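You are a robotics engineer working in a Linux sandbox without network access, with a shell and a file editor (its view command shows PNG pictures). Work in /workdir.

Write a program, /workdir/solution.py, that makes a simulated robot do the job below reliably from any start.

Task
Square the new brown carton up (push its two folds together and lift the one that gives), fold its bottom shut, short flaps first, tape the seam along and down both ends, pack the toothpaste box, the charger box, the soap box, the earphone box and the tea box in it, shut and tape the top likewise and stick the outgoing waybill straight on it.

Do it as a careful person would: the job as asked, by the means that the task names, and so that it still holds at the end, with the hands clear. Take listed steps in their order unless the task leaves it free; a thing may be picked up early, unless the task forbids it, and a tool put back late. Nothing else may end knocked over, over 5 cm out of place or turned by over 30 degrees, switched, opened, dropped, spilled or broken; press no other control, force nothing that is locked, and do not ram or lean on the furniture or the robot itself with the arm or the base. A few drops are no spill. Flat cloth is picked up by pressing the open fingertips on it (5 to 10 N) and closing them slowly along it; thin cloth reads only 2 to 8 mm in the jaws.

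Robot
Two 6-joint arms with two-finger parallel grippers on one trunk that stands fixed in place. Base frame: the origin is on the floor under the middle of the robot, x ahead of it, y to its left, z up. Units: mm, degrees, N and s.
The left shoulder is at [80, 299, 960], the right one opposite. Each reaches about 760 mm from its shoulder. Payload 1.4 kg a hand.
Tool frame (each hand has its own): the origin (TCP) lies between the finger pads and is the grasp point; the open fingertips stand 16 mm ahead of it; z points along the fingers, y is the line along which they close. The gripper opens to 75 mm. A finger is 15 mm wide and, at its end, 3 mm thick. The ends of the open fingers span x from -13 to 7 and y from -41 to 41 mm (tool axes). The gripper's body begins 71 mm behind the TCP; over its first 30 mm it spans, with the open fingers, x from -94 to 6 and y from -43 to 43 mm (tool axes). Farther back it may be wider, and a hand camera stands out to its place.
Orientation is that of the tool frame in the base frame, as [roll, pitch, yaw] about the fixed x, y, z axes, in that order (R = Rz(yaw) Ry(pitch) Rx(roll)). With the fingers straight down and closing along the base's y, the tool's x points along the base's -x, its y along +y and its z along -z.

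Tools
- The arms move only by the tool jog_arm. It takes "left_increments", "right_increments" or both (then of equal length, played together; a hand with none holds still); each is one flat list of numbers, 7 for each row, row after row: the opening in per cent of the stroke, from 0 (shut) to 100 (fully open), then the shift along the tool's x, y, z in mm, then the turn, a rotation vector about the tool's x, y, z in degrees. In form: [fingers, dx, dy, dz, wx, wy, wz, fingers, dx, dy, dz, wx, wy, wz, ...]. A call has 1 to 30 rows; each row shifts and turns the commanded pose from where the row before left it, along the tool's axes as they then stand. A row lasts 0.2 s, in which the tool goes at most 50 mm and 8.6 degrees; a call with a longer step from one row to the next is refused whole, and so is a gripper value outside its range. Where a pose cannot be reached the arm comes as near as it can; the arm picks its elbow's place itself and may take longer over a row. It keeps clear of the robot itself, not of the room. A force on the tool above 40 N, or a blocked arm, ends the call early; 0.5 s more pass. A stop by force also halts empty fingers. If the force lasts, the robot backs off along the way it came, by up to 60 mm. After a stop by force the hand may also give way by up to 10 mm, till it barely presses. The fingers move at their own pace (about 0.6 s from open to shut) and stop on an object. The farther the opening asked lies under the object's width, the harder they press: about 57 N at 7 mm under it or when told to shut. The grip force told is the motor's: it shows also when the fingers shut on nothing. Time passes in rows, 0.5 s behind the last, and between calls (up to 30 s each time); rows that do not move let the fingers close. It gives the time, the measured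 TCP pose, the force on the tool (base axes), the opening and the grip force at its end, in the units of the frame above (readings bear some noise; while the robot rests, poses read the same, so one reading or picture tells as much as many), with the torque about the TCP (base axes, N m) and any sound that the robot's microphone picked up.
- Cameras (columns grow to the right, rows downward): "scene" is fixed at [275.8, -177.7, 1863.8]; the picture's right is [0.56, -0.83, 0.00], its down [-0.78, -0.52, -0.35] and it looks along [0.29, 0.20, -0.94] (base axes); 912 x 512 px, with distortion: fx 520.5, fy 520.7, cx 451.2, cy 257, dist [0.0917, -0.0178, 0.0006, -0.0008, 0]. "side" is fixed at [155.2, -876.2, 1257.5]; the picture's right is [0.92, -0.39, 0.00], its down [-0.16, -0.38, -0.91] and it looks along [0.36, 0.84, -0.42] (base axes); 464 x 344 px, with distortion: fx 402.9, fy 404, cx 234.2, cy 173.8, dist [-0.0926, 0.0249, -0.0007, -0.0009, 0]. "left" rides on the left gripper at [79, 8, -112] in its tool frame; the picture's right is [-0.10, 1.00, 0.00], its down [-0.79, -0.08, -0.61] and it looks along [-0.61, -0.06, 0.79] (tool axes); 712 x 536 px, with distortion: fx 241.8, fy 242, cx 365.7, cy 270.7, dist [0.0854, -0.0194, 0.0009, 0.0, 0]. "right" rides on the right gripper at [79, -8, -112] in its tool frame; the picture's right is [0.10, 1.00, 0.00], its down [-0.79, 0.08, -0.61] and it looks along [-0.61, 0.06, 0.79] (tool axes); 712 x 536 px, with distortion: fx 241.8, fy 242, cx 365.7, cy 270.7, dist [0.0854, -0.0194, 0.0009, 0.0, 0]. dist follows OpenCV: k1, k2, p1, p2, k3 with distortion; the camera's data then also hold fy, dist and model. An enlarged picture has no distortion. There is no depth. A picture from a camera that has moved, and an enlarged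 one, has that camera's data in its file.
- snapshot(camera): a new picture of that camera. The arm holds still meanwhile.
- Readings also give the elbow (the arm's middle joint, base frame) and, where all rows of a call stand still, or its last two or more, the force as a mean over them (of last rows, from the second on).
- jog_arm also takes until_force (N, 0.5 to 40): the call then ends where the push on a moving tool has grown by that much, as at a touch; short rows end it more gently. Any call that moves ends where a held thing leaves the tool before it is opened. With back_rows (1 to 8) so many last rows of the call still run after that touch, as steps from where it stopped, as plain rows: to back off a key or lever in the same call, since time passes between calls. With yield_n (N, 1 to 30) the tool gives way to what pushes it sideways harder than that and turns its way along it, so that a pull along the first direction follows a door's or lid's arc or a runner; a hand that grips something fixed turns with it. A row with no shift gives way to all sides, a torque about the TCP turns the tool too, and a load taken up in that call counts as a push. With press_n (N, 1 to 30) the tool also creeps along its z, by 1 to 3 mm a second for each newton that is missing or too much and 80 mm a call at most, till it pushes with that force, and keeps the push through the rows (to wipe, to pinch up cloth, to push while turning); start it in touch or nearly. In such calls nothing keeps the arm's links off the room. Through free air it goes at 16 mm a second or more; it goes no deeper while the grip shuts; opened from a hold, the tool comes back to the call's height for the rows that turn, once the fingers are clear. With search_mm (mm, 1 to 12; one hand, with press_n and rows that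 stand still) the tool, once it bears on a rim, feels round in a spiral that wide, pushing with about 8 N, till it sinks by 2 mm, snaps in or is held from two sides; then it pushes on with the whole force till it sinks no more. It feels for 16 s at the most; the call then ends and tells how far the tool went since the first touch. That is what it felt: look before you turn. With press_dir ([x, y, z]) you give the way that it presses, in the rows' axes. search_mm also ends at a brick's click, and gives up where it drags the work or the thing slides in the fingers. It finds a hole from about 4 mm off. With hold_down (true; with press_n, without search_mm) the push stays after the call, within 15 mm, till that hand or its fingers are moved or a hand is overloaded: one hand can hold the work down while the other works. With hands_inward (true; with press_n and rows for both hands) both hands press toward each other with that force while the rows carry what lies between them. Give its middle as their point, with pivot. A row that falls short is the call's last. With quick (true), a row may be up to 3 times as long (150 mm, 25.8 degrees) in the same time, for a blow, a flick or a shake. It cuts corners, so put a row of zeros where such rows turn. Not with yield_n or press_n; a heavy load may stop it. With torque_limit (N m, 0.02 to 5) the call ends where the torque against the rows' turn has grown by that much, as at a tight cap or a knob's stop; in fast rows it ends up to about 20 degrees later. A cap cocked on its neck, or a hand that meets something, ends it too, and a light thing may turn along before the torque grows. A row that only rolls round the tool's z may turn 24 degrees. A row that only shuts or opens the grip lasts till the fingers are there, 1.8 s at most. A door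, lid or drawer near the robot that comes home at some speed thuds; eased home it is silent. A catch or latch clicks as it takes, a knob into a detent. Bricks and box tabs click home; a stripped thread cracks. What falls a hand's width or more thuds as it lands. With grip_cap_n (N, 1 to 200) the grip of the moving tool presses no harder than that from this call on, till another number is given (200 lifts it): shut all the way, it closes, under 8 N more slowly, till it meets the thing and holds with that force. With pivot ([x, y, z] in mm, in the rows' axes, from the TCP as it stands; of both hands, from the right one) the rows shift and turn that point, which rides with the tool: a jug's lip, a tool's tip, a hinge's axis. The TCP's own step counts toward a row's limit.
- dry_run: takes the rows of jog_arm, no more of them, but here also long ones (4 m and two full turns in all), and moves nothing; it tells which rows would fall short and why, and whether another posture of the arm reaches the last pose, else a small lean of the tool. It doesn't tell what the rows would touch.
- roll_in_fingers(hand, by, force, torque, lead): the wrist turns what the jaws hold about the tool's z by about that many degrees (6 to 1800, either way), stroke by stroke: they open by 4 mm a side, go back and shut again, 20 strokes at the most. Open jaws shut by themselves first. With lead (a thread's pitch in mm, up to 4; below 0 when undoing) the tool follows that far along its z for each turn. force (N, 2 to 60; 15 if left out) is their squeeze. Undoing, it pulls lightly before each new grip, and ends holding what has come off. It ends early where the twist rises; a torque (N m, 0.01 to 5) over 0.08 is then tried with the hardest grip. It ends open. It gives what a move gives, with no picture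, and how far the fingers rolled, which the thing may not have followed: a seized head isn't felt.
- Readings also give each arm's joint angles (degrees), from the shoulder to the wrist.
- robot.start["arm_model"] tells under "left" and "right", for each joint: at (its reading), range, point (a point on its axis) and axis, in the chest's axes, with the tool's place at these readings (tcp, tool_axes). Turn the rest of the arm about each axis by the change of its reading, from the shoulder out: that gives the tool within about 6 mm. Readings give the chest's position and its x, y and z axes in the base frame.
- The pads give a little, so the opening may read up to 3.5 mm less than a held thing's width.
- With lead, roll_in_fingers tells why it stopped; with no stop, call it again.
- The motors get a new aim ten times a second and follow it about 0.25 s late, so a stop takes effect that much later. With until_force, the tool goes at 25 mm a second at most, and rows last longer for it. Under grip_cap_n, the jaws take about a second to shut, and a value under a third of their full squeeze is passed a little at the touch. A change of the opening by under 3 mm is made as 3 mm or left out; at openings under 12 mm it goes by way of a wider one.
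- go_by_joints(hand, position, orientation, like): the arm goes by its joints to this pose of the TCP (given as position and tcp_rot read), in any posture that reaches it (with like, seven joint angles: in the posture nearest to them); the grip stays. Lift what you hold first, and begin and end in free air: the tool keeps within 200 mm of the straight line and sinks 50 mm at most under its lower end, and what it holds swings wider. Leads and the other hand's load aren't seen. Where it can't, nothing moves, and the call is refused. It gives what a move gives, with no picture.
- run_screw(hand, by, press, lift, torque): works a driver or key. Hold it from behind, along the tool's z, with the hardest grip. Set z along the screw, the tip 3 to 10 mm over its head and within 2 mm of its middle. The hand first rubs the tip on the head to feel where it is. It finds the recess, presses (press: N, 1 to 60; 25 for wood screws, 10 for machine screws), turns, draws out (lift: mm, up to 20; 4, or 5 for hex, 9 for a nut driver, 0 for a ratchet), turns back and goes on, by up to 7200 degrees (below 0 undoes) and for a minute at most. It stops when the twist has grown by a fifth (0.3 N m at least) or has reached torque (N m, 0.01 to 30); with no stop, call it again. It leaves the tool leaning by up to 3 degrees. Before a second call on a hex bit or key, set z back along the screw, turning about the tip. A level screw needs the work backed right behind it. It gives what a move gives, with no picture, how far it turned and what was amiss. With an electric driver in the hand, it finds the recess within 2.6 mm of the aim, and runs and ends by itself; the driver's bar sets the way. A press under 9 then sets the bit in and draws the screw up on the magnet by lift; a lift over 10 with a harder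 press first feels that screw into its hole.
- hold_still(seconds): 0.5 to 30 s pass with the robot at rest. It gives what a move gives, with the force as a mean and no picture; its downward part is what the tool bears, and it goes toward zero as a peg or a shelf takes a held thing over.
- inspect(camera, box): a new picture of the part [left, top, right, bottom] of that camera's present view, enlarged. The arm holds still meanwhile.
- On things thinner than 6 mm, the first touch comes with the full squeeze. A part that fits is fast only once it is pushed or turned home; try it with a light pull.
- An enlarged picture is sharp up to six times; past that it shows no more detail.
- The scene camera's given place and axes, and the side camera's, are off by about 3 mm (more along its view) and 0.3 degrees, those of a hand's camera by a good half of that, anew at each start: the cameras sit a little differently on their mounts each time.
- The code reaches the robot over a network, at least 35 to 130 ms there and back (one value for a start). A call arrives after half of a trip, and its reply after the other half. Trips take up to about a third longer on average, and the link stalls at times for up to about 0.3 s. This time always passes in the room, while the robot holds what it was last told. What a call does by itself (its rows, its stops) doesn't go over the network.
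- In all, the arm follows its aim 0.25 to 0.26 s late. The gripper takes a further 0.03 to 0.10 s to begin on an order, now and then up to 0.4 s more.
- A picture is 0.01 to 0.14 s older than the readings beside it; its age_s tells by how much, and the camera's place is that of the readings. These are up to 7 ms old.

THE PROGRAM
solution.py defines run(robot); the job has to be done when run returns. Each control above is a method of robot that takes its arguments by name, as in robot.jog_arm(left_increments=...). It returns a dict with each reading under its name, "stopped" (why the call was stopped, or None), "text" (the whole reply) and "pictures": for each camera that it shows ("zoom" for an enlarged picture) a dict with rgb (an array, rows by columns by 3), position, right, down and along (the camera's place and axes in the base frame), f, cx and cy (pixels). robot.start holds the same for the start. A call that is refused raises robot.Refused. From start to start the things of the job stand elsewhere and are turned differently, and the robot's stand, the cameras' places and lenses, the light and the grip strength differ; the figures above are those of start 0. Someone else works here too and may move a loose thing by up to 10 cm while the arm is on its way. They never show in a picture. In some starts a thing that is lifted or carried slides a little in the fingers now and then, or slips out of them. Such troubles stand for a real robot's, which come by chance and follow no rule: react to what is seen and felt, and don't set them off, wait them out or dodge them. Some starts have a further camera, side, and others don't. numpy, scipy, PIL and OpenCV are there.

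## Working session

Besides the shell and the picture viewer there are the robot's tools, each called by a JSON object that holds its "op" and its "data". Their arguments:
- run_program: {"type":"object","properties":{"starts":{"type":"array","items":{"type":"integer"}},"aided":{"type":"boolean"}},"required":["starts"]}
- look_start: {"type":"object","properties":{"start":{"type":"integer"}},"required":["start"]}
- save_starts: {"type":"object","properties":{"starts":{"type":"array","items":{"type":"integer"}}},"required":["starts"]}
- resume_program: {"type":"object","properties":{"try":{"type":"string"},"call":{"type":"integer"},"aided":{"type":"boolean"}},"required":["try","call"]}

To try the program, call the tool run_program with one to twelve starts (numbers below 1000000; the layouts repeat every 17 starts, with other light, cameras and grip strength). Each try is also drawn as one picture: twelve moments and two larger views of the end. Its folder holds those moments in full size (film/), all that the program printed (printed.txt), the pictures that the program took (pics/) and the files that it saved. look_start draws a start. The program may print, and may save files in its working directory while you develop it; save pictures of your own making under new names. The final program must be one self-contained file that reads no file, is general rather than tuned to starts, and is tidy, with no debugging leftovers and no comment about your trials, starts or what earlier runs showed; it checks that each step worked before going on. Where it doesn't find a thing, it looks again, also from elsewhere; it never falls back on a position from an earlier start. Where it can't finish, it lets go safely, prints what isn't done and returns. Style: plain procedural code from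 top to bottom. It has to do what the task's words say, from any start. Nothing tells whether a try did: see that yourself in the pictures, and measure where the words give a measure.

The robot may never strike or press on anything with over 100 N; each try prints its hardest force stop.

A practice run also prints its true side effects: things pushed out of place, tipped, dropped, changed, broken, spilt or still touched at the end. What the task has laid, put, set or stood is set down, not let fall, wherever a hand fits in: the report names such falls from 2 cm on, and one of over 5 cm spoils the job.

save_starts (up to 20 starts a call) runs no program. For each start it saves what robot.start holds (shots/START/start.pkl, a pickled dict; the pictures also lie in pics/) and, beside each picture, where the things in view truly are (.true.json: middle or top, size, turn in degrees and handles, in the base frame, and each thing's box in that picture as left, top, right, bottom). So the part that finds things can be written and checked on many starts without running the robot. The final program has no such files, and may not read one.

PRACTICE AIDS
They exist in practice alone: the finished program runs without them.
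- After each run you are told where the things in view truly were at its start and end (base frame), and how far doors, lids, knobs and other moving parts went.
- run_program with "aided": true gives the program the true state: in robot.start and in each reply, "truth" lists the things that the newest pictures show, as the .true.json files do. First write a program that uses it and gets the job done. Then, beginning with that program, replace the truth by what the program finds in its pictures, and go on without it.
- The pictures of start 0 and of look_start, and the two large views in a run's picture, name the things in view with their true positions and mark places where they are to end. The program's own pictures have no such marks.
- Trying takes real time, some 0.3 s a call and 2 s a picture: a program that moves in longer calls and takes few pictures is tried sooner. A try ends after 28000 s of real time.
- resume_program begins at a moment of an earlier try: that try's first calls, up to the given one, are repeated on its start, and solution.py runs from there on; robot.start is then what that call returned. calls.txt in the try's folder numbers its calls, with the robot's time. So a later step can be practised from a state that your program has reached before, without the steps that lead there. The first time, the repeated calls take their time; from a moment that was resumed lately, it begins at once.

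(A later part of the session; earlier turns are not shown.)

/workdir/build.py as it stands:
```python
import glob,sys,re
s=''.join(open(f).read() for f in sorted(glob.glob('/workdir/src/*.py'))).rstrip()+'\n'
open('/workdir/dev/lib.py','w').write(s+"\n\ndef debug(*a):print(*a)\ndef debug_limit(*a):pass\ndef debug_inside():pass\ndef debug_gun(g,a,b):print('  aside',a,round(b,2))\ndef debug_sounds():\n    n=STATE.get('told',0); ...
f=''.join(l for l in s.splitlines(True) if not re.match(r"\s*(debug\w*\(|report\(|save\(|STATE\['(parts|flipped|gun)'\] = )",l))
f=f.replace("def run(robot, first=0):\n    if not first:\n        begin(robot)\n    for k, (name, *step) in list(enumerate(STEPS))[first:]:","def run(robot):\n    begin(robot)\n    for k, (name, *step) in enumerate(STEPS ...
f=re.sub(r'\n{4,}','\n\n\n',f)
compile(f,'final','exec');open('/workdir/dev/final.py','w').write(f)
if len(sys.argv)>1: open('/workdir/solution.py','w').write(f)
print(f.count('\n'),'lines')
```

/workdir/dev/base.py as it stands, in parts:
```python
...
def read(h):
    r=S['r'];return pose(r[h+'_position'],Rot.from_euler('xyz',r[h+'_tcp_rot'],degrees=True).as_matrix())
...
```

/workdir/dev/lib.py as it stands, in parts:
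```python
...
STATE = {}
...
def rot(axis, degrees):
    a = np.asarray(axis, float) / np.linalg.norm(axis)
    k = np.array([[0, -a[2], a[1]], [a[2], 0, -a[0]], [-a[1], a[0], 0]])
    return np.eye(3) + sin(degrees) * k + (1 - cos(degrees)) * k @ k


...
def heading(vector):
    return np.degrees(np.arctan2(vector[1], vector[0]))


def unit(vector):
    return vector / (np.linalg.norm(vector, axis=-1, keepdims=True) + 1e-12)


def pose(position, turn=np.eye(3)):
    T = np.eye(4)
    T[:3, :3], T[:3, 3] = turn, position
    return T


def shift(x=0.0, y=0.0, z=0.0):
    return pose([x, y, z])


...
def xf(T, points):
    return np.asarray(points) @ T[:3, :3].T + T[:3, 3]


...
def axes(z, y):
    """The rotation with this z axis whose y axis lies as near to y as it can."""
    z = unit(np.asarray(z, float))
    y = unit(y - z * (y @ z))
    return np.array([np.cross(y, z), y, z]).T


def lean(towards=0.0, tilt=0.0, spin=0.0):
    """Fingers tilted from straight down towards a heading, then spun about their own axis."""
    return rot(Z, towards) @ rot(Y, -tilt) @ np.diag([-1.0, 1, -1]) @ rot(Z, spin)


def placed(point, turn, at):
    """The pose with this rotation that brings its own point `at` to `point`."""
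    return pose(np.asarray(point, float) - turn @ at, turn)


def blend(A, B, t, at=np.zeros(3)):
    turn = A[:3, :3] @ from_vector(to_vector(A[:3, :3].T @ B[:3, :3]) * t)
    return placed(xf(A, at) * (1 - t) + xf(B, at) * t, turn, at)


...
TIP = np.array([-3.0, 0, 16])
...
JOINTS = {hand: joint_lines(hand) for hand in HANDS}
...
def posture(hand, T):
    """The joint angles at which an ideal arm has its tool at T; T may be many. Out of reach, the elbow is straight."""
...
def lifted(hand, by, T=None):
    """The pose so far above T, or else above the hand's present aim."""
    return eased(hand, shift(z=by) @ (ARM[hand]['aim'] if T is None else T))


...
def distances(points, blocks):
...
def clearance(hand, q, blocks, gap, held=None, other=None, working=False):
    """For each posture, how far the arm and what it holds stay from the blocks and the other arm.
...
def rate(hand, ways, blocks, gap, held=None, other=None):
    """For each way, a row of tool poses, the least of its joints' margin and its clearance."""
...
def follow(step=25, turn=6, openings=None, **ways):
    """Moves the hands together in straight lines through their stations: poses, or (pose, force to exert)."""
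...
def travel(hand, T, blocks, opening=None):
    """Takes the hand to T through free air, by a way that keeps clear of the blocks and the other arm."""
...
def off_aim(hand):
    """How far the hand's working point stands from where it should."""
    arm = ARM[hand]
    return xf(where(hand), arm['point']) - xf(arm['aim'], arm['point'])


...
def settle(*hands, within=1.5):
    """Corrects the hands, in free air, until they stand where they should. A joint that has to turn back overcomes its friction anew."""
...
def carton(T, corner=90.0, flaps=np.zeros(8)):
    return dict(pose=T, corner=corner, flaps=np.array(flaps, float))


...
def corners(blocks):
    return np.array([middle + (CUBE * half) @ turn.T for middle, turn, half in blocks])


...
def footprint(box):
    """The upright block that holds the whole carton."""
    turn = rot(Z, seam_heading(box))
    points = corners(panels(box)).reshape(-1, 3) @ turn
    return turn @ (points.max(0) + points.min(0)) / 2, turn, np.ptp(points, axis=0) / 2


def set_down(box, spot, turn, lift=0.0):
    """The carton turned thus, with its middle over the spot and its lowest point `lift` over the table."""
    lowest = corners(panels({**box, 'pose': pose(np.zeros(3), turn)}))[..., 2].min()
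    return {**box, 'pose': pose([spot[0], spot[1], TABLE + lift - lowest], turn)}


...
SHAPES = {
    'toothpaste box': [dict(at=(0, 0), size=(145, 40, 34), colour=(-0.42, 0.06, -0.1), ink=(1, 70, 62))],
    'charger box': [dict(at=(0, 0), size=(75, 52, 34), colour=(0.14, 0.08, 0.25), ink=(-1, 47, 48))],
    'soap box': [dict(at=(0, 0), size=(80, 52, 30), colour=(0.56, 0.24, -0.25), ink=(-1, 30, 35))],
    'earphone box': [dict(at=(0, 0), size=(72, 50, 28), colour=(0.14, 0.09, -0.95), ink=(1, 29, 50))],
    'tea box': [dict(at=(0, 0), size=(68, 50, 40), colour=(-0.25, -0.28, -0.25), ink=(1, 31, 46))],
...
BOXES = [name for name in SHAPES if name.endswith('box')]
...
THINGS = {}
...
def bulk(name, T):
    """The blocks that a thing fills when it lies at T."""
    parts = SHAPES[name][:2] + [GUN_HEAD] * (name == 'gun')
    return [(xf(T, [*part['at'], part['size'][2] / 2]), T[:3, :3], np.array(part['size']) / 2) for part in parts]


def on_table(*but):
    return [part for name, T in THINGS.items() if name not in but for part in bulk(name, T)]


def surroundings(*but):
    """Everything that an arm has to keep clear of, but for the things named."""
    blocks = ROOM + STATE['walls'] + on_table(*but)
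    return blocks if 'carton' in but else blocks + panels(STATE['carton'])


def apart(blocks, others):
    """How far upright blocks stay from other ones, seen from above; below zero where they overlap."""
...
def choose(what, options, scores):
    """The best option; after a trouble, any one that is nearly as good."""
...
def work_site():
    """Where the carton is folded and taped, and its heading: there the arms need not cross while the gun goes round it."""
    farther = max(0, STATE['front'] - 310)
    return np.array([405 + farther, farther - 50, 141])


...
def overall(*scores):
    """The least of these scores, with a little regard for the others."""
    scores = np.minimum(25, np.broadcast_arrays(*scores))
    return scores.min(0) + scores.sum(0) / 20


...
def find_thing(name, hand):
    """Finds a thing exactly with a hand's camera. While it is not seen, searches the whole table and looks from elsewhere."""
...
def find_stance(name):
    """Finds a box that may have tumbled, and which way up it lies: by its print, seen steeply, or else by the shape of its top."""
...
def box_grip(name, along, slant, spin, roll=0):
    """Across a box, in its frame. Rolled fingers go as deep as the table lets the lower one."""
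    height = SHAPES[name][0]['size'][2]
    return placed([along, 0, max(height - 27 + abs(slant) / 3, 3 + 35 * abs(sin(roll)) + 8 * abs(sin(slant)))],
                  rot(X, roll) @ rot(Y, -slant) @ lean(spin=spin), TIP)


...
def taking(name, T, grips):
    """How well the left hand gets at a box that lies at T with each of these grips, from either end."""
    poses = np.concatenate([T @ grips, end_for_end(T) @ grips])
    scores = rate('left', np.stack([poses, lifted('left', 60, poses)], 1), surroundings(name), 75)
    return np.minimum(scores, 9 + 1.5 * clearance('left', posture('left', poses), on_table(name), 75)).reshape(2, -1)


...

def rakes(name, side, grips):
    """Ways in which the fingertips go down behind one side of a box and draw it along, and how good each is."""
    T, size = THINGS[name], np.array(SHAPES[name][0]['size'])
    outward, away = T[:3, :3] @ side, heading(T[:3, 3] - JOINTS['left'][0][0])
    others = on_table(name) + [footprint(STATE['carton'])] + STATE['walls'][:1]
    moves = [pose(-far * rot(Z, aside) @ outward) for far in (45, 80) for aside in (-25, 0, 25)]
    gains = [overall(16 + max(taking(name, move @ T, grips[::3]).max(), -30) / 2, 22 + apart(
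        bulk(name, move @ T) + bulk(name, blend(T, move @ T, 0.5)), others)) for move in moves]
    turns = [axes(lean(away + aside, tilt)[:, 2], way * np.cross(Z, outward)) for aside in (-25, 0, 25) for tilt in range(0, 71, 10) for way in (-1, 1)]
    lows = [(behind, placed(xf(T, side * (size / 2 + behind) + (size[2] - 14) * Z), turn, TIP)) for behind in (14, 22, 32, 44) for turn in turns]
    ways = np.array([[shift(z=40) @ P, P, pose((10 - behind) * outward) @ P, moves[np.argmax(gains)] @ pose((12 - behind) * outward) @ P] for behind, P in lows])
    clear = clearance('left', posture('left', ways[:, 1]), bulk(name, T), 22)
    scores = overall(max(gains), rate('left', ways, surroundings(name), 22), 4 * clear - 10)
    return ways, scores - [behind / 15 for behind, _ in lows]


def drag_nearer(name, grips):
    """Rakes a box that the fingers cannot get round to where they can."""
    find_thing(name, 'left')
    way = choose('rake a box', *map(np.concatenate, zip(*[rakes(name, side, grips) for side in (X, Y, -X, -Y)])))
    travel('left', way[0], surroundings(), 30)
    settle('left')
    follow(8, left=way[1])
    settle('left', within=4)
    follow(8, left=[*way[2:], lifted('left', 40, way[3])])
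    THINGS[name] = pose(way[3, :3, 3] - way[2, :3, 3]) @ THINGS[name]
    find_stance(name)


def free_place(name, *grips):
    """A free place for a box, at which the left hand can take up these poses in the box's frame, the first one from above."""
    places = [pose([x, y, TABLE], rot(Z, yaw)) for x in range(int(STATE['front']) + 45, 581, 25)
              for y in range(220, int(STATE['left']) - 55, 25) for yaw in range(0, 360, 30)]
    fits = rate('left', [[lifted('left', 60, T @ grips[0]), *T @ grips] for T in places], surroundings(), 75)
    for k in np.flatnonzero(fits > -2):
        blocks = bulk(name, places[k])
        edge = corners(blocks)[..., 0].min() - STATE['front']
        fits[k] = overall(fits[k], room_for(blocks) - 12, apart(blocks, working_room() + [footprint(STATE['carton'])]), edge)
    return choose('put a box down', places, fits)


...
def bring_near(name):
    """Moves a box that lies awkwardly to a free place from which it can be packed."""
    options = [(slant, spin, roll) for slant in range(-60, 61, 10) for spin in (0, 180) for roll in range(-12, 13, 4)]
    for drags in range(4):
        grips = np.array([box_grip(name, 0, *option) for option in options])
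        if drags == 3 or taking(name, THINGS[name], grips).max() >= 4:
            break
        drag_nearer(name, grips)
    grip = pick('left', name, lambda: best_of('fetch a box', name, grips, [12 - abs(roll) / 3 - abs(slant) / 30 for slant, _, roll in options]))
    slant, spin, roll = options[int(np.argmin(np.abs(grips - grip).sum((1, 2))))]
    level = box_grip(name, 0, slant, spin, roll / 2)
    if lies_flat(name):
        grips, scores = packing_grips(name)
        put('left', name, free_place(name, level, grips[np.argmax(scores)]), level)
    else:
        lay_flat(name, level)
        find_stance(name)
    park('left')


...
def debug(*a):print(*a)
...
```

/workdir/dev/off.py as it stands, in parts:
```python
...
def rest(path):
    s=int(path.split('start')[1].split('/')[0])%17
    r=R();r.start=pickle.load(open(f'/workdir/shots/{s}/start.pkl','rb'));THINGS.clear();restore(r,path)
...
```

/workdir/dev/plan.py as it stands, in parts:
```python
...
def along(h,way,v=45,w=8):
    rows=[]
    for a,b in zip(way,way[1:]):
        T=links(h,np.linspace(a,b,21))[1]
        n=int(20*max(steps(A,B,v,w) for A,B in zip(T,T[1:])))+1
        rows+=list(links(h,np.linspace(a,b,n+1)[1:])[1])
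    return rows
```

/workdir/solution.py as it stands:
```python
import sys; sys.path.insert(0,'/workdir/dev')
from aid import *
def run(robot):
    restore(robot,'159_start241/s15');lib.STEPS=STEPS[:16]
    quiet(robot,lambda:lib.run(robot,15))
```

```bash
cd /workdir && cat src/a_base.py src/b_arm.py
```

```text
"""Squares up a carton, tapes its bottom, packs five boxes, tapes its top and labels it.

Units are mm, degrees and N. A pose is a 4 x 4 matrix in the base frame.
"""
from contextlib import suppress

import cv2
import numpy as np
from scipy.optimize import least_squares
from scipy.spatial.transform import Rotation

HANDS = ('left', 'right')
SIDE = {'left': 1.0, 'right': -1.0}
X, Y, Z = np.eye(3)
STATE = {}
ARM = {}


# ---------------------------------------------------------------- geometry

def rot(axis, degrees):
    a = np.asarray(axis, float) / np.linalg.norm(axis)
    k = np.array([[0, -a[2], a[1]], [a[2], 0, -a[0]], [-a[1], a[0], 0]])
    return np.eye(3) + sin(degrees) * k + (1 - cos(degrees)) * k @ k


def sin(degrees):
    return np.sin(np.radians(degrees))


def cos(degrees):
    return np.cos(np.radians(degrees))


def wrap(degrees, period=360):
    return (degrees + period / 2) % period - period / 2


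def heading(vector):
    return np.degrees(np.arctan2(vector[1], vector[0]))


def unit(vector):
    return vector / (np.linalg.norm(vector, axis=-1, keepdims=True) + 1e-12)


def pose(position, turn=np.eye(3)):
    T = np.eye(4)
    T[:3, :3], T[:3, 3] = turn, position
    return T


def shift(x=0.0, y=0.0, z=0.0):
    return pose([x, y, z])


def inv(T):
    return pose(-T[:3, :3].T @ T[:3, 3], T[:3, :3].T)


def xf(T, points):
    return np.asarray(points) @ T[:3, :3].T + T[:3, 3]


def to_vector(R):
    return np.degrees(Rotation.from_matrix(R).as_rotvec())


def from_vector(w):
    return Rotation.from_rotvec(np.radians(w)).as_matrix()


def axes(z, y):
    """The rotation with this z axis whose y axis lies as near to y as it can."""
    z = unit(np.asarray(z, float))
    y = unit(y - z * (y @ z))
    return np.array([np.cross(y, z), y, z]).T


def lean(towards=0.0, tilt=0.0, spin=0.0):
    """Fingers tilted from straight down towards a heading, then spun about their own axis."""
    return rot(Z, towards) @ rot(Y, -tilt) @ np.diag([-1.0, 1, -1]) @ rot(Z, spin)


def placed(point, turn, at):
    """The pose with this rotation that brings its own point `at` to `point`."""
    return pose(np.asarray(point, float) - turn @ at, turn)


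def blend(A, B, t, at=np.zeros(3)):
    turn = A[:3, :3] @ from_vector(to_vector(A[:3, :3].T @ B[:3, :3]) * t)
    return placed(xf(A, at) * (1 - t) + xf(B, at) * t, turn, at)


def rows_between(A, B, step, turn):
    angle = np.degrees(np.arccos(np.clip((np.sum(A[:3, :3] * B[:3, :3]) - 1) / 2, -1, 1)))
    return max(np.linalg.norm(B[:3, 3] - A[:3, 3]) / step, angle / turn)


def block(middle, yaw, size):
    """An obstacle: its middle, its axes and its half sizes."""
    return np.array(middle, float), rot(Z, yaw), np.array(size) / 2


def fail(why):
    raise RuntimeError(why)


# ---------------------------------------------------------------- the arms' model

LOW = np.array([-148.0, -88, 28, -88, 2, -118])
HIGH = np.array([173.0, 118, 170, 88, 178, 118])
UPRIGHT = np.array([0.0, 0, 90, 0, 90, 0])
STIFFNESS = np.radians([80.0, 80, 80, 10, 10, 10])      # N m per degree
FRICTION = np.array([0.22, 0.78, 0.62, 0.72, 0.5, 0.4])  # degrees by which a joint trails
MOST_LAG = np.array([9.0, 9, 9, 15.5, 20, 20])          # degrees; much more, and the robot takes the arm for blocked
TIP = np.array([-3.0, 0, 16])


def joint_lines(hand):
    s, y = SIDE[hand], 300 * SIDE[hand]
    points = np.array([[60, y, 960], [80, y, 960], [80, y, 1224], [325, y, 1284], [399, y, 1284], [434.3, y, 1284]])
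    lines = np.array([[0, 0, -s], [0, 1, 0], [0, 1, 0], [0, 1, 0], [0, 0, s], [-s, 0, 0]])
    cross = np.array([np.cross(a, np.eye(3)).T for a in lines])
    return points, lines, cross, pose([565.3, y, 1240], rot(Y, 90))


JOINTS = {hand: joint_lines(hand) for hand in HANDS}


def links(hand, q):
    """How each link has moved from the upright posture, and the tool's pose; q may be many."""
    points, _, cross, tool = JOINTS[hand]
    t = np.radians(np.asarray(q) - UPRIGHT)[..., None, None]
    M = np.zeros(t.shape[:-2] + (4, 4))
    M[..., :3, :3] = np.eye(3) + np.sin(t) * cross + (1 - np.cos(t)) * (cross @ cross)
    M[..., :3, 3] = points - (M[..., :3, :3] @ points[:, :, None])[..., 0]
    M[..., 3, 3] = 1
    for j in range(1, 6):
        M[..., j, :, :] = M[..., j - 1, :, :] @ M[..., j, :, :]
    return M, M[..., 5, :, :] @ tool


def levers(hand, q):
    """The tool's pose, and a point on each joint's axis and its direction."""
    points, lines = JOINTS[hand][:2]
    M, T = links(hand, q)
    return T, (M[:, :3, :3] @ points[:, :, None])[..., 0] + M[:, :3, 3], (M[:, :3, :3] @ lines[:, :, None])[..., 0]


def torques(hand, q, loads):
    """Joint torques with which points of the tool exert these forces."""
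    T, points, lines = levers(hand, q)
    return sum((np.sum(lines * np.cross(xf(T, at) - points, force), 1) / 1000 for force, at in loads), np.zeros(6))


def tool_pose(hand, q, errors=None):
    """Where the tool truly is at these joint readings, given the arm's calibrated errors."""
    errors = ARM[hand]['errors'] if errors is None else errors
    T, _, lines = levers(hand, q + errors[:6])
    return pose(T[:3, 3], from_vector(errors[6:9] @ lines[3:]) @ T[:3, :3])


def posture(hand, T):
    """The joint angles at which an ideal arm has its tool at T; T may be many. Out of reach, the elbow is straight."""
    side, R = SIDE[hand], T[..., :3, :3]
    x, y, z = np.moveaxis(T[..., :3, 3] + R @ [-44, 0, -166.3] - [60, 300 * side, 960], -1, 0)
    swing = np.arctan2(y, x)[..., None]
    ahead = np.cos(swing) * R[..., 0, :] + np.sin(swing) * R[..., 1, :]
    across = np.cos(swing) * R[..., 1, :] - np.sin(swing) * R[..., 0, :]
    pitch = wrap(np.degrees(np.arctan2(-R[..., 2, 2], ahead[..., 2])) - 45) + 45
    out, up = np.hypot(x, y) - 20 - 74 * cos(pitch), z + 74 * sin(pitch)
    bend = np.degrees(np.arccos(np.clip((out ** 2 + up ** 2 - 264 ** 2 - 252.24 ** 2) / (2 * 264 * 252.24), -1, 1)))
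    shoulder = np.degrees(np.arctan2(out, up) - np.arctan2(252.24 * sin(bend), 264 + 252.24 * cos(bend)))
    return np.stack([-side * np.degrees(swing[..., 0]), shoulder, bend + 13.76, pitch - shoulder - bend + 76.24,
                     90 + side * np.degrees(np.arcsin(np.clip(across[..., 2], -1, 1))),
                     -side * np.degrees(np.arctan2(across[..., 0], across[..., 1]))], -1)


def solve(hand, T):
    """The joint readings that truly bring the tool to T."""
    ideal = T
    for _ in range(3):
        q = posture(hand, ideal) - ARM[hand]['errors'][:6]
        ideal = pose(T[:3, 3], links(hand, q + ARM[hand]['errors'][:6])[1][:3, :3] @ tool_pose(hand, q)[:3, :3].T @ T[:3, :3])
    return q


def margin(q):
    """How far the joints stay from their limits; q may be many."""
    return np.minimum(q - LOW, HIGH - q).min(-1)


def eased(hand, T, tip=TIP):
    """The pose T, with the fingers leaned away from the shoulder about their tips as far as the wrist needs; T may be many."""
    poses, angles = np.reshape(T, (-1, 4, 4)), np.arange(0, 25, 3)
    tips = poses[:, :3] @ np.r_[tip, 1]
    pivots = unit(np.cross(tips - JOINTS[hand][0][0], Z))
    tries = np.array([poses] * len(angles))
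    tries[..., :3, :3] = [from_vector(pivots * angle) @ poses[:, :3, :3] for angle in angles]
    tries[..., :3, 3] = tips - tries[..., :3, :3] @ tip
    best = np.argmax(np.minimum(margin(posture(hand, tries)), 14) - angles[:, None] / 20, 0)
    return tries[best, np.arange(len(poses))].reshape(np.shape(T))


def reaching(hand, T):
    """The joint readings for T. At a joint's limit the fingers lean a little away from the shoulder."""
    point = ARM[hand]['point']
    pivot = np.cross(xf(T, point) - JOINTS[hand][0][0], Z)
    for angle in range(9):
        q = solve(hand, placed(xf(T, point), rot(pivot, angle) @ T[:3, :3], point))
        if margin(q) > 0:
            return q
    return solve(hand, T)


def lifted(hand, by, T=None):
    """The pose so far above T, or else above the hand's present aim."""
    return eased(hand, shift(z=by) @ (ARM[hand]['aim'] if T is None else T))


# ---------------------------------------------------------------- keeping clear

PLATFORM = [block([21, 0, 798], 0, [300, 900, 100]), block([6, 0, 813], 0, [300, 900, 100])]


def hand_balls(gap):
    """Balls (x, y, z, radius in the tool frame) that fill the fingers, the gripper, its camera and the wrist."""
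    balls = [(x, y, z, 22) for x in (-74, -44, -14) for y in (-24, 24) for z in (-92, -116)]
    balls += [(x, y, z, 9) for x in (-87, -1) for y in (-36, 36) for z in (-78, -96)]
    balls += [(79, 0, -118, 22), (50, 0, -122, 12), (20, 0, -126, 12), (-44, 0, -140, 38), (-44, 0, -170, 42)]
    for z in (12, 0, -14, -28, -44, -60):
        r = max(4, 1.5 + 0.13 * (16 - z))
        for x in np.arange(7 - r, r - 13 - 0.9 * (12 - z), -1.7 * r):
            balls += [(x, side * (gap / 2 + r - 2), z, r) for side in (-1, 1)]
    return np.array(balls, float)


def arm_balls(hand, q, gap, held=None):
    """For each posture the balls' middles, then their radii, and the leeway that the fingertips get."""
    M, T = links(hand, np.atleast_2d(q))
    tool = hand_balls(gap) if held is None else np.r_[hand_balls(gap), held]
    points = JOINTS[hand][0]
    parts = [(T, tool[:, :3]), (M[:, 3], points[4:5] + 64 * Z), (M[:, 2], np.linspace(points[2], points[3], 6)),
             (M[:, 1], np.linspace(points[1], points[2], 5)[2:4])]
    middles = np.concatenate([p @ F[:, :3, :3].transpose(0, 2, 1) + F[:, None, :3, 3] for F, p in parts], 1)
    leeway = np.zeros(middles.shape[1])
    leeway[:len(hand_balls(gap))] = np.clip(34 - 0.45 * (16 - hand_balls(gap)[:, 2]), 0, None)
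    return middles.astype('f4'), np.r_[tool[:, 3], 37, np.full(8, 42.0)], leeway


def as_obstacle(hand, q, gap, held=None):
    middles, radii, _ = arm_balls(hand, q, gap, held)
    keep = (radii > 11) | (np.arange(len(radii)) % 5 == 0)
    return middles[:, keep].reshape(-1, 3), np.tile(np.maximum(radii[keep], 10), len(middles))


def distances(points, blocks):
    far = np.full(points.shape[:2], 1e3, 'f4')
    for middle, turn, half in blocks:
        x, y, z = np.abs((points - np.float32(middle)) @ np.float32(turn)).transpose(2, 0, 1) - np.float32(half)[:, None, None]
        outside = np.sqrt(np.maximum(x, 0) ** 2 + np.maximum(y, 0) ** 2 + np.maximum(z, 0) ** 2)
        far = np.minimum(far, outside + np.minimum(np.maximum(np.maximum(x, y), z), 0))
    return far


def clearance(hand, q, blocks, gap, held=None, other=None, working=False):
    """For each posture, how far the arm and what it holds stay from the blocks and the other arm.

    At work the fingertips may come nearer, though not to the robot's own platform.
    """
    middles, radii, leeway = arm_balls(hand, q, gap, held)
    far = distances(middles, blocks)
    if other is not None:
        squares = (middles ** 2).sum(2)[..., None] - 2 * middles @ other[0].T + (other[0] ** 2).sum(1)
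        far = np.minimum(far, (np.sqrt(np.maximum(squares, 0)) - other[1]).min(2) - 15)
    if working:
        own = distances(middles, PLATFORM) - radii - 11
        return np.minimum(far - radii + leeway, np.maximum(own, own / 8)).min(1)
    return (far - radii).min(1)


def rate(hand, ways, blocks, gap, held=None, other=None):
    """For each way, a row of tool poses, the least of its joints' margin and its clearance."""
    q = posture(hand, np.array(ways))
    score = 1.5 * margin(q).min(1)
    for k in range(q.shape[1]):
        good = score > -3
        if good.any():
            score[good] = np.minimum(score[good], clearance(hand, q[good, k], blocks, gap, held, other, True))
    return score


def other_hand(hand):
    return HANDS[hand == 'left']


def other_arm(hand):
    other = other_hand(hand)
    return as_obstacle(other, joints(other), finger_gap(other), ARM[other]['held'])


def route(hand, start, end, blocks, gap, room=28):
    """Postures from start to end between which the joints can move evenly without touching anything."""
    other, held = other_arm(hand), ARM[hand]['held']
    weights = np.array([7, 7, 6, 4, 3, 1.5])

    def far(q):
        return clearance(hand, q, blocks, gap, held, other)

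    def length(step):
        return np.linalg.norm(step * weights, axis=-1)

    def free(a, b):
        q = np.linspace(a, b, int(length(b - a) / 15) + 2)
        need = np.minimum(ends[0] + 0.08 * length(q - start), ends[1] + 0.08 * length(q - end)) - 3
        return (far(q) >= np.minimum(room, need)).all()

    ends = far(np.array([start, end]))
    if free(start, end):
        return [start, end]
    chance = np.random.default_rng(1)
    t = chance.random((600, 1))
    vias = start * (1 - t) + end * t + chance.normal(size=(600, 6)) * chance.uniform(4, 35, (600, 1))
    vias = np.clip(vias, LOW + 5, HIGH - 5)
    vias = vias[far(vias) > room]
    outward, inward = [], []
    for via in vias[np.argsort(length(vias - start) + length(vias - end))][:200]:
        out, home = free(start, via), free(via, end)
        if out and home:
            return [start, via, end]
        outward += [via] * bool(out)
        inward += [via] * bool(home)
    for a in outward[:14]:
        for b in inward[:14]:
            if free(a, b):
                return [start, a, b, end]
    return route(hand, start, end, blocks, gap, room / 2) if room > 10 else fail(f'no clear way for the {hand} arm')


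# ---------------------------------------------------------------- moving

def note(reply):
    if 'left_position' in reply:
        STATE['reply'] = reply
    STATE['heard'] += [line for line in reply.get('text', '').split('\n') if line.startswith('heard')]
    return reply


def heard(sound, since):
    return any(sound in line for line in STATE['heard'][since:])


def reading(hand, reply=None):
    reply = reply or STATE['reply']
    return pose(reply[hand + '_position'], Rotation.from_euler('xyz', reply[hand + '_tcp_rot'], degrees=True).as_matrix())


def joints(hand):
    return posture(hand, reading(hand))


def where(hand):
    return tool_pose(hand, joints(hand))


def finger_gap(hand):
    return STATE['reply'][hand + '_finger_gap']


def take_stock(hand):
    """Makes the place where the arm stands its aim, as the robot does after a stop."""
    ARM[hand].update(sent=reading(hand), q=joints(hand), aim=where(hand), force=np.zeros(3), way=np.zeros(6), trim=np.zeros(6), lag=np.zeros(6))


def begin(robot):
    STATE.update({'robot': robot, 'heard': [], 'whole': {}, 'table colour': {}, 'scene error': np.zeros(6), 'retries': 0, 'otherwise': [], 'walls': [], 'doubted': []})
    note(robot.start if 'left_position' in robot.start else robot.hold_still(seconds=0.5))
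    for hand in HANDS:
        ARM[hand] = dict(errors=np.zeros(12), opening=100.0, point=TIP, weight=[], held=None, load=None)
        take_stock(hand)


def command(hand, q, force=np.zeros(3)):
    """The pose to ask of the soft arm so that it reaches q and exerts this force there, or as much of it as its joints allow."""
    arm = ARM[hand]
    arm['way'] = np.clip(arm['way'] + (q - arm['q']) / 0.15, -1, 1)
    arm['q'], arm['force'] = q, force
    beyond = torques(hand, q, arm['weight']) / STIFFNESS + FRICTION * arm['way'] + arm['trim']
    give = torques(hand, q, [(force, arm['point'])]) / STIFFNESS
    beyond += give * np.clip((MOST_LAG - np.sign(give) * (arm['lag'] + beyond)) / (np.abs(give) + 1e-6), 0.7, 1).min()
    beyond = np.clip(beyond, np.minimum(0, -MOST_LAG - arm['lag']), np.maximum(0, MOST_LAG - arm['lag']))
    return links(hand, np.clip(q + beyond, LOW + 0.5, HIGH - 0.5))[1]


def cut_short(hands, reply):
    """Takes stock after a call that ended early. That is a trouble, unless the hands fell only a little short of their aims."""
    short = max(np.linalg.norm(off_aim(hand)) for hand in hands)
    debug('cut short:', round(short), reply['stopped'] or [line for line in reply['text'].split('\n') if 'out of reach' in line])
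    for hand in hands:
        if not reply['stopped']:
            with suppress(STATE['robot'].Refused):
                note(STATE['robot'].go_by_joints(hand=hand, position=reply[hand + '_position'], orientation=reply[hand + '_tcp_rot']))
        take_stock(hand)
        if not reply['stopped']:
            ARM[hand]['sent'] = reading(hand, reply)
    if reply['stopped'] or short > 30:
        fail(reply['stopped'] or 'an arm does not get where it should')


def send(tracks, openings=None, **options):
    """Plays rows of commanded poses, for one hand or both."""
    last = {hand: ARM[hand]['sent'] for hand in tracks}
    rows = []
    for k in range(len(next(iter(tracks.values())))):
        parts = int(max(rows_between(last[hand], tracks[hand][k], 49, 8.4) for hand in tracks)) + 1
        rows += [{hand: blend(last[hand], tracks[hand][k], (i + 1) / parts) for hand in tracks} for i in range(parts)]
        last = rows[-1]
    for hand, opening in (openings or {}).items():
        ARM[hand]['opening'] = float(opening)
    for first in range(0, len(rows), 30):
        increments = {hand + '_increments': [] for hand in tracks}
        for row in rows[first:first + 30]:
            for hand, T in row.items():
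                step = inv(ARM[hand]['sent']) @ T
                increments[hand + '_increments'] += [ARM[hand]['opening'], *step[:3, 3].tolist(), *to_vector(step[:3, :3]).tolist()]
                ARM[hand]['sent'] = T
        reply = note(STATE['robot'].jog_arm(**increments, **options))
        if reply['stopped'] or 'out of reach' in reply['text']:
            return cut_short(list(tracks), reply)
    for hand in tracks:
        ARM[hand]['lag'] = ARM[hand]['q'] - joints(hand)


def follow(step=25, turn=6, openings=None, **ways):
    """Moves the hands together in straight lines through their stations: poses, or (pose, force to exert)."""
    ways = {hand: way if isinstance(way, list) else [way] for hand, way in ways.items()}
    tracks = {hand: [] for hand in ways}
    for k in range(max(map(len, ways.values()))):
        goals = {hand: way[min(k, len(way) - 1)] for hand, way in ways.items()}
        goals = {hand: goal if isinstance(goal, tuple) else (goal, np.zeros(3)) for hand, goal in goals.items()}
        rows = int(max(max(rows_between(ARM[hand]['aim'], T, step, turn), np.linalg.norm(force - ARM[hand]['force']) * 4 / step)
                       for hand, (T, force) in goals.items())) + 1
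        for hand, (T, force) in goals.items():
            arm = ARM[hand]
            before = arm['force']
            for t in np.arange(1, rows + 1) / rows:
                q = reaching(hand, blend(arm['aim'], T, t, arm['point']))
                if margin(q) < -4:
                    for moved in ways:
                        take_stock(moved)
                    fail(f'the {hand} arm cannot reach {T[:3, 3].round()}')
                tracks[hand].append(command(hand, q, before * (1 - t) + np.asarray(force) * t))
            arm['aim'] = T
    send(tracks, openings)


def travel(hand, T, blocks, opening=None):
    """Takes the hand to T through free air, by a way that keeps clear of the blocks and the other arm."""
    arm = ARM[hand]
    end = reaching(hand, T)
    if margin(end) < -1:
        fail(f'the {hand} arm cannot reach {T[:3, 3].round()}')
    gap = max(finger_gap(hand), 0.75 * (opening or 0))
    way, track = route(hand, arm['q'], end, blocks, gap), []
    pace = (38, 6.5) if arm['held'] is None else (28, 5)
    arm['trim'] = arm['trim'] * bool(arm['weight'])
    for a, b in zip(way, way[1:]):
        q = np.linspace(a, b, 21)
        poses, care = links(hand, q)[1], 45 / np.clip(clearance(hand, q[1:], blocks, gap, arm['held']), 18, 45)
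        rows = np.r_[0, np.cumsum(care * [rows_between(A, B, *pace) for A, B in zip(poses, poses[1:])])]
        track += [command(hand, a + (b - a) * t) for t in np.interp(np.linspace(0, rows[-1], int(rows[-1]) + 2)[1:], rows, np.linspace(0, 1, 21))]
    arm['aim'] = T
    send({hand: track}, None if opening is None else {hand: opening})


def fingers(rows=3, **openings):
    send({hand: [ARM[hand]['sent']] * rows for hand in openings}, openings)


def off_aim(hand):
    """How far the hand's working point stands from where it should."""
    arm = ARM[hand]
    return xf(where(hand), arm['point']) - xf(arm['aim'], arm['point'])


def trim(hand, against=None, gain=1.0, turning=True):
    """Learns from the readings how far the arm stays off its aim, except along what it presses against."""
    arm = ARM[hand]
    free = arm['aim'] if turning else shift(*-off_aim(hand)) @ where(hand)
    free = free if against is None else pose(against * (off_aim(hand) @ against)) @ free
    arm['trim'] = np.clip(arm['trim'] + gain * (reaching(hand, free) - joints(hand)), -7, 7)


def relax(hand):
    ARM[hand]['trim'] = np.zeros(6)


def settle(*hands, within=1.5):
    """Corrects the hands, in free air, until they stand where they should. A joint that has to turn back overcomes its friction anew."""
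    for back_gain in (0.3, -0.5, -0.5, -0.5):
        off = [hand for hand in hands if np.linalg.norm(off_aim(hand)) > within]
        if not off:
            return
        for hand in off:
            arm = ARM[hand]
            error = reaching(hand, arm['aim']) - joints(hand)
            way = np.where(np.abs(error) > 0.12, np.sign(error), arm['way'])
            trim(hand, gain=np.where(way * arm['way'] < 0, back_gain, 1))
            arm['way'] = way
        send({hand: [command(hand, ARM[hand]['q'], ARM[hand]['force'])] for hand in off})


def touch_down(**poses):
    """Lowers the hands towards these poses until their tips bear on something. Tells how much higher than expected that is."""
    follow(6, **{hand: shift(z=7) @ T for hand, T in poses.items()})
    free, found = {hand: STATE['reply'][hand + '_contact_force'][2] for hand in poses}, {}
    for height in np.arange(4, -18, -3):
        follow(4, **{hand: shift(z=height) @ T for hand, T in poses.items() if hand not in found})
        for hand in set(poses) - set(found):
            if STATE['reply'][hand + '_contact_force'][2] > min(free[hand], 6) + 5.5:
                found[hand] = height + off_aim(hand)[2] + 1
        if len(found) == len(poses):
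            debug('  touch', {hand: round(found[hand], 1) for hand in poses})
            return found
    return fail('the fingertips meet nothing')


def wait(seconds):
    note(STATE['robot'].hold_still(seconds=seconds))
```

```bash
cd /workdir && grep -n "def overall" -A6 src/*.py; cat ed.py; cat res.py; cat > /tmp/new.txt <<'EOF'
def worth(name, move, grips):
    """How good a place a box is moved to: for the fingers to get round it, and clear of the other things on the way."""
    T, others = THINGS[name], on_table(name) + [footprint(STATE['carton'])] + STATE['walls'][:1]
    return 40 + overall(taking(name, move @ T, grips[::3]).max(), 10 + apart(bulk(name, move @ T) + bulk(name, blend(T, move @ T, 0.5)), others))


def best_rake(name, side, grips):
    """The best way in which the fingertips go down behind one side of a box and draw it along: its worth, the move and the way."""
    T, size = THINGS[name], np.array(SHAPES[name][0]['size'])
    outward, away = T[:3, :3] @ side, heading(T[:3, 3] - JOINTS['left'][0][0])
    move = max((pose(-far * rot(Z, aside) @ outward) for far in (45, 80) for aside in (-25, 0, 25)), key=lambda move: worth(name, move, grips))
    turns = [axes(lean(away + aside, tilt)[:, 2], way * np.cross(Z, outward)) for aside in (-25, 0, 25) for tilt in range(0, 71, 10) for way in (-1, 1)]
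    lows = [(behind, placed(xf(T, side * (size / 2 + behind) + (size[2] - 14) * Z), turn, TIP)) for behind in (14, 22, 32, 44) for turn in turns]
    ways = np.array([[shift(z=40) @ P, P, pose((10 - behind) * outward) @ P, move @ pose((12 - behind) * outward) @ P] for behind, P in lows])
    clear = clearance('left', posture('left', ways[:, 1]), bulk(name, T), 22)
    scores = overall(rate('left', ways, surroundings(name), 22), 4 * clear - 10) - [behind / 15 for behind, _ in lows]
    return worth(name, move, grips) if scores.max() > 2 else -99, move, ways[np.argmax(scores)]


def rake(way):
    travel('left', way[0], surroundings(), 30)
    settle('left')
    follow(8, left=way[1])
    settle('left', within=4)
    follow(8, left=[*way[2:], lifted('left', 40, way[3])])


def drag(name, move):
    """Presses on the top of a box and drags it along."""
    top = xf(THINGS[name], [0, 0, SHAPES[name][0]['size'][2]])
    away = heading(top - JOINTS['left'][0][0])
    presses = [placed(top, lean(away + aside, tilt, spin), TIP) for aside in (-20, 0, 20) for tilt in range(0, 71, 10) for spin in (-90, 0, 90)]
    press = choose('press on a box', presses, overall(rate('left', [[shift(z=25) @ P, P, move @ P] for P in presses], surroundings(name), 0))
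                   - [4 * P[2, 2] for P in presses])
    travel('left', shift(z=25) @ press, surroundings(), 0)
    settle('left')
    follow(6, left=(shift(z=-8) @ press, -5 * Z))
    press = shift(z=min(off_aim('left')[2] - 8, 6)) @ press
    follow(8, left=[(press, -5 * Z), (move @ press, 2.5 * unit(move[:3, 3]) - 5 * Z), move @ press, lifted('left', 30, move @ press)])


def slide_nearer(name, grips):
    """Slides a box that the fingers cannot get round to where they can. Raking it is the safer way, where the hand has room for that."""
    find_thing(name, 'left')
    moves = [pose(far * rot(Z, towards) @ X) for far in (45, 80) for towards in range(0, 360, 24)]
    worths = [worth(name, move, grips) for move in moves]
    raked, move, way = max((best_rake(name, side, grips) for side in (X, Y, -X, -Y)), key=lambda option: option[0])
    debug('slide', round(max(worths)), round(raked), move[:2, 3].round())
    if raked > min(max(worths) - 4, 46):
        rake(way)
    else:
        move = choose('drag a box', moves, worths)
        drag(name, move)
    THINGS[name] = move @ THINGS[name]
    find_stance(name)


EOF
python - <<'EOF'
s=open('src/k_pack.py').read()
a=s.index('def rakes(');b=s.index('def free_place')
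s=s[:a]+open('/tmp/new.txt').read()+s[b:]
s=s.replace('drag_nearer(name, grips)','slide_nearer(name, grips)').replace('for drags in range(4)','for slides in range(4)').replace('if drags == 3','if slides == 3')
open('src/k_pack.py','w').write(s)
EOF
python build.py
cat > t32.py <<'EOF'
import sys,glob,time;sys.path.insert(0,'dev')
from off import *
import lib
seen=set()
for f in sorted(glob.glob('runs/15[579]_*/s2.pkl')):
    run=f.split('/')[1];lay=int(run.split('start')[1])%17
    if lay in seen:continue
    seen.add(lay);rest(run+'/s2')
    STATE['carton']=set_down(carton(np.eye(4),90,[0]*4+[90]*4),work_site()[:2],rot(Z,141))
    rng=np.random.default_rng(lay)
    for name in BOXES:
        grips=np.array([box_grip(name,0,s,p,r) for s in range(-60,61,10) for p in(0,180) for r in range(-12,13,4)])
        home=THINGS[name]
        for trial in range(5):
            THINGS[name]=home if not trial else shift(*rng.uniform(-70,70,2))@home
            B=bulk(name,THINGS[name])
            if trial and (apart(B,on_table(name)+[footprint(STATE['carton'])]+STATE['walls'][:1])<3 or distances(corners(B),STATE['walls']).min()<0 or corners(B)[...,0].min()<STATE['front']):continue
            out=[];t0=time.time();at=THINGS[name][:2,3].round()
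            for k in range(4):
                b=taking(name,THINGS[name],grips).max();out+=[f'{b:.0f}']
                if b>=4 or k==3:break
                moves = [pose(far * rot(Z, towards) @ X) for far in (45, 80) for towards in range(0, 360, 24)]
                worths = [worth(name, move, grips) for move in moves]
                raked, move, w = max((best_rake(name, side, grips) for side in (X, Y, -X, -Y)), key=lambda option: option[0])
                if raked > min(max(worths) - 4, 46): out+=[f'(RAKE {raked:.0f}/{max(worths):.0f} tilt{np.degrees(np.arccos(-w[0,2,2])):.0f} {move[:2,3].round()})']
                else:
                    move=moves[np.argmax(worths)];out+=[f'(drag {raked:.0f}/{max(worths):.0f} {move[:2,3].round()})']
                THINGS[name]=move@THINGS[name]
            if len(out)>1:print(lay,name[:4],trial,at,*out,f'{time.time()-t0:.1f}s')
        THINGS[name]=home
EOF
timeout 500 python t32.py
```

```text
src/h_flaps.py:61:def overall(*scores):
src/h_flaps.py-62-    """The least of these scores, with a little regard for the others."""
src/h_flaps.py-63-    scores = np.minimum(25, np.broadcast_arrays(*scores))
src/h_flaps.py-64-    return scores.min(0) + scores.sum(0) / 20
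src/h_flaps.py-65-
src/h_flaps.py-66-
src/h_flaps.py-67-def push_flap(k, style, last, anchor):
def edit(f,*pairs):
    f=f if f.endswith('.py') else f+'.py'
    s=open('/workdir/src/'+f).read()
    for a,b in pairs:
        if isinstance(a,tuple):
            i=s.index(a[0]);j=s.index(a[1],i) if a[1] else len(s);s=s[:i]+b+s[j:]
        else:
            assert s.count(a)==1,(f,a,s.count(a));s=s.replace(a,b)
    open('/workdir/src/'+f,'w').write(s)
# res.py RUN STEP -> writes solution.py that resumes the job at that step, prints the call number
import sys,re
run,k=sys.argv[1],int(sys.argv[2]);last=sys.argv[3] if len(sys.argv)>3 else '99'
open('/workdir/solution.py','w').write(f'''import sys; sys.path.insert(0,'/workdir/dev')
from aid import *
def run(robot):
    restore(robot,'{run}/s{k}');lib.STEPS=STEPS[:{last}]
    quiet(robot,lambda:lib.run(robot,{k}))
''')
t=float(re.findall(r'saved s%d at ([\d.]+)'%k,open(f'/workdir/runs/{run}/log.txt').read())[-1])
L=[l.split() for l in open(f'/workdir/runs/{run}/calls.txt')]
print([' '.join(l) for l in L if abs(float(l[1])-t)<0.06])
2617 lines
2 char 0 [654. 466.] -21 (RAKE 63/65 tilt40 [  2. -80.]) 21 0.6s
2 char 1 [623. 488.] -20 (RAKE 65/61 tilt50 [  2. -80.]) 28 0.6s
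2 char 2 [663. 417.] -21 (RAKE 58/68 tilt30 [  1. -45.]) 16 0.6s
2 char 3 [645. 490.] -21 (RAKE 59/67 tilt50 [  2. -80.]) 17 0.6s
2 char 4 [644. 485.] -21 (RAKE 65/68 tilt50 [  2. -80.]) 22 0.6s
9 toot 0 [203. 382.] -3 (drag -99/44 [30. 33.]) 7 0.7s
9 toot 2 [218. 421.] -1 (drag 38/49 [ 14. -43.]) 8 0.8s
9 toot 3 [233. 440.] -1 (drag -99/47 [ -5. -45.]) 6 0.7s
3 tea  0 [592.  45.] -21 (RAKE 68/68 tilt50 [-27.  36.]) 32 0.6s
3 tea  4 [623.   6.] -21 (drag 19/68 [-40.  69.]) 26 0.5s
16 tea  0 [674. 397.] 1 (RAKE 59/64 tilt40 [  8. -44.]) 22 0.6s
16 tea  1 [698. 440.] -21 (RAKE 49/66 tilt50 [ 14. -79.]) 7 0.5s
16 tea  2 [625. 464.] -9 (drag 37/45 [ 25. -76.]) 5 0.6s
16 tea  3 [725. 454.] -21 (drag 19/47 [-40. -69.]) 5 0.4s
16 tea  4 [738. 414.] -21 (drag 28/65 [-65. -47.]) 26 0.5s
6 char 0 [647. 434.] -5 (drag 32/51 [-78. -17.]) 9 0.6s
6 char 1 [672. 381.] 1 (RAKE 46/45 tilt40 [-73.  33.]) 5 0.6s
6 soap 2 [728. 276.] -21 (drag 38/68 [-65. -47.]) 28 0.5s
7 toot 3 [226. 437.] -0 (drag -99/68 [45.  0.]) 36 0.7s
0 earp 0 [723. 376.] -4 (RAKE 63/66 tilt40 [-41.  69.]) 21 0.6s
0 earp 1 [739. 360.] -15 (RAKE 61/62 tilt40 [-8. 80.]) 19 0.6s
0 earp 2 [793. 443.] -21 (drag -99/61 [-78.  17.]) 19 0.5s
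0 earp 3 [749. 397.] -3 (drag -99/63 [-65.  47.]) 21 0.5s
0 earp 4 [750. 361.] -15 (RAKE 60/60 tilt50 [-8. 80.]) 18 0.6s
0 tea  0 [674. 191.] 2 (RAKE 68/68 tilt50 [-29.  35.]) 29 0.6s
0 tea  4 [735. 171.] -21 (drag 19/61 [-78.  17.]) 19 0.5s
1 tea  1 [624. 516.] -12 (RAKE 68/68 tilt60 [ 14. -79.]) 26 0.6s
1 tea  2 [622. 535.] -21 (drag 23/68 [ -8. -80.]) 25 0.5s
13 tea  1 [699. 171.] -21 (RAKE 68/68 tilt50 [-52.  61.]) 30 0.6s
13 tea  3 [701. 138.] -9 (RAKE 68/68 tilt50 [-52.  61.]) 26 0.6s
10 char 0 [671. 199.] -21 (RAKE 68/68 tilt40 [-64. -48.]) 32 0.6s
10 char 2 [717. 177.] -21 (drag 19/68 [-78.  17.]) 27 0.5s
10 char 3 [682. 235.] 3 (RAKE 68/68 tilt40 [-36. -27.]) 31 0.6s
10 char 4 [717. 260.] -21 (RAKE 67/68 tilt50 [-64. -48.]) 25 0.5s
10 soap 0 [714. 362.] -3 (drag 38/68 [-78. -17.]) 26 0.5s
10 soap 2 [663. 419.] -3 (RAKE 68/68 tilt50 [-39. -70.]) 35 0.6s
10 soap 3 [675. 412.] -6 (RAKE 63/68 tilt40 [  9. -44.]) 20 0.6s
10 soap 4 [686. 428.] -21 (RAKE 61/68 tilt40 [ 15. -79.]) 18 0.6s
```

```bash
cd /workdir && for f in runs/15[579]_*/log.txt; do n=$(grep -c "drag a box" $f); if [ $n -gt 0 ]; then s=${f#*start}; s=${s%/*}; echo "$f layout $((s%17)): $(grep -B400 'drag a box' $f | grep STEP | tail -1) n=$n"; awk '/STEP/{s=$0} /drag a box/{print "   ",s}' $f; fi; done; python res.py 159_start241 15 16
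```

```text
runs/155_start1005/log.txt layout 2: STEP 12 pack the charger box n=1
    STEP 12 pack the charger box
runs/155_start1012/log.txt layout 9: STEP 11 pack the toothpaste box n=1
    STEP 11 pack the toothpaste box
runs/155_start1040/log.txt layout 3: STEP 15 pack the tea box n=1
    STEP 15 pack the tea box
runs/155_start1070/log.txt layout 16: STEP 15 pack the tea box n=1
    STEP 15 pack the tea box
runs/155_start1094/log.txt layout 6: STEP 12 pack the charger box n=1
    STEP 12 pack the charger box
runs/157_start1005/log.txt layout 2: STEP 12 pack the charger box n=1
    STEP 12 pack the charger box
runs/157_start1009/log.txt layout 6: STEP 12 pack the charger box n=2
    STEP 12 pack the charger box
    STEP 12 pack the charger box
runs/157_start1022/log.txt layout 2: STEP 12 pack the charger box n=1
    STEP 12 pack the charger box
runs/157_start1046/log.txt layout 9: STEP 11 pack the toothpaste box n=2
    STEP 11 pack the toothpaste box
    STEP 11 pack the toothpaste box
runs/157_start1064/log.txt layout 10: STEP 13 pack the soap box n=2
    STEP 12 pack the charger box
    STEP 13 pack the soap box
runs/157_start1077/log.txt layout 6: STEP 12 pack the charger box n=1
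    STEP 12 pack the charger box
runs/159_start241/log.txt layout 3: STEP 15 pack the tea box n=3
    STEP 15 pack the tea box
    STEP 15 pack the tea box
    STEP 15 pack the tea box
['948 1164.6 s jog_arm']
```

{"op": "resume_program", "data": {"try": "159_start241", "call": 948, "aided": true}}

```text
start 241: the program ran to its end; ended at 1332 s after 128 calls; force stops 0; side effects: none; picture: runs/164_start241/film.png
truly, at the start (base frame, mm): new brown carton middle [364.0, 23.0, 752.0], turned -71.0 degrees; toothpaste box middle [408.0, 337.0, 767.0], turned 174.0 degrees; new brown carton inside top [322.0, 9.0, 828.0], turned -71.0 degrees; charger box middle [341.0, 250.0, 767.0], turned -30.0 degrees; soap box middle [429.0, 431.0, 765.0], turned 87.0 degrees; earphone box middle [642.0, 289.0, 764.0], turned 58.0 degrees; tea box middle [592.0, 41.0, 770.0], turned 61.0 degrees; outgoing waybill middle [311.0, -490.0, 825.0], turned -94.0 degrees; label feeder middle [347.0, -492.0, 787.0], turned -94.0 degrees; new brown carton left wall middle [353.0, 56.0, 758.0], turned to 2.0 degrees (shut 90.0, open 0.0); new brown carton left top flap middle [433.0, 84.0, 758.0], turned to 0.0 degrees (shut 90.0, open 0.0); blue tape gun middle [448.0, -284.0, 779.0], turned 11.0 degrees; new brown carton left bottom flap middle [273.0, 29.0, 758.0], turned to 0.0 degrees (shut 90.0, open 0.0); new brown carton front top flap middle [448.0, 52.0, 752.0], turned to 0.0 degrees (shut 90.0, open 0.0); new brown carton right bottom flap middle [344.0, -179.0, 754.0], turned to -0.0 degrees (shut 90.0, open 0.0); new brown carton front bottom flap middle [280.0, -5.0, 752.0], turned to 0.0 degrees (shut 90.0, open 0.0)
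truly, at the end (base frame, mm): new brown carton middle [447.0, 6.0, 802.0], turned -39.0 degrees; toothpaste box middle [432.0, -34.0, 774.0], turned 140.0 degrees; new brown carton inside top [399.0, -54.0, 758.0], turned -39.0 degrees; charger box middle [359.0, -60.0, 773.0], turned 144.0 degrees; soap box middle [427.0, -114.0, 772.0], turned -40.0 degrees; earphone box middle [420.0, -111.0, 801.0], turned -39.0 degrees; tea box middle [433.0, -41.0, 811.0], turned 141.0 degrees; outgoing waybill middle [311.0, -490.0, 825.0], turned -94.0 degrees; door lever middle [89.0, 522.0, 1021.0], turned to -0.0 degrees (shut 0.0, open 40.0); new brown carton back top flap middle [346.0, -109.0, 891.0], turned to 0.8 degrees (shut 90.0, open 0.0); new brown carton back wall middle [346.0, -110.0, 802.0], turned to 87.9 degrees (shut 90.0, open 0.0); label feeder middle [347.0, -492.0, 787.0], turned -94.0 degrees; new brown carton left top flap middle [309.0, 19.0, 887.0], turned to -1.2 degrees (shut 90.0, open 0.0); new brown carton right top flap middle [483.0, -122.0, 887.0], turned to -0.0 degrees (shut 90.0, open 0.0); new brown carton left wall middle [310.0, 19.0, 802.0], turned to 92.1 degrees (shut 90.0, open 0.0); new brown carton back bottom flap middle [370.0, -80.0, 752.0], turned to 90.0 degrees (shut 90.0, open 0.0)
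truly, parts that move: new brown carton left wall turns from 90 (shut) to 0 (open) degrees: 2 at the start, 2 to 92.1 on the way, 92.1 at the end; new brown carton left top flap turns from 90 (shut) to 0 (open) degrees: 0 at the start, -1.2 to 0 on the way, -1.2 at the end; new brown carton left bottom flap turns from 90 (shut) to 0 (open) degrees: 0 at the start, 0 to 89.8 on the way, 89.7 at the end; new brown carton front top flap turns from 90 (shut) to 0 (open) degrees: 0 at the start, 0 to 0 on the way, 0 at the end; new brown carton right bottom flap turns from 90 (shut) to 0 (open) degrees: -0 at the start, -0 to 89.8 on the way, 89.7 at the end; new brown carton front bottom flap turns from 90 (shut) to 0 (open) degrees: 0 at the start, 0 to 90.1 on the way, 90 at the end; door lever turns from 0 (shut) to 40 (open) degrees: -0 at the start, -0 to -0 on the way, -0 at the end; new brown carton back top flap turns from 90 (shut) to 0 (open) degrees: 0.8 at the start, 0.8 to 0.8 on the way, 0.8 at the end
STEP 15 pack the tea box | cuts 0 retries 1 | Done.
```

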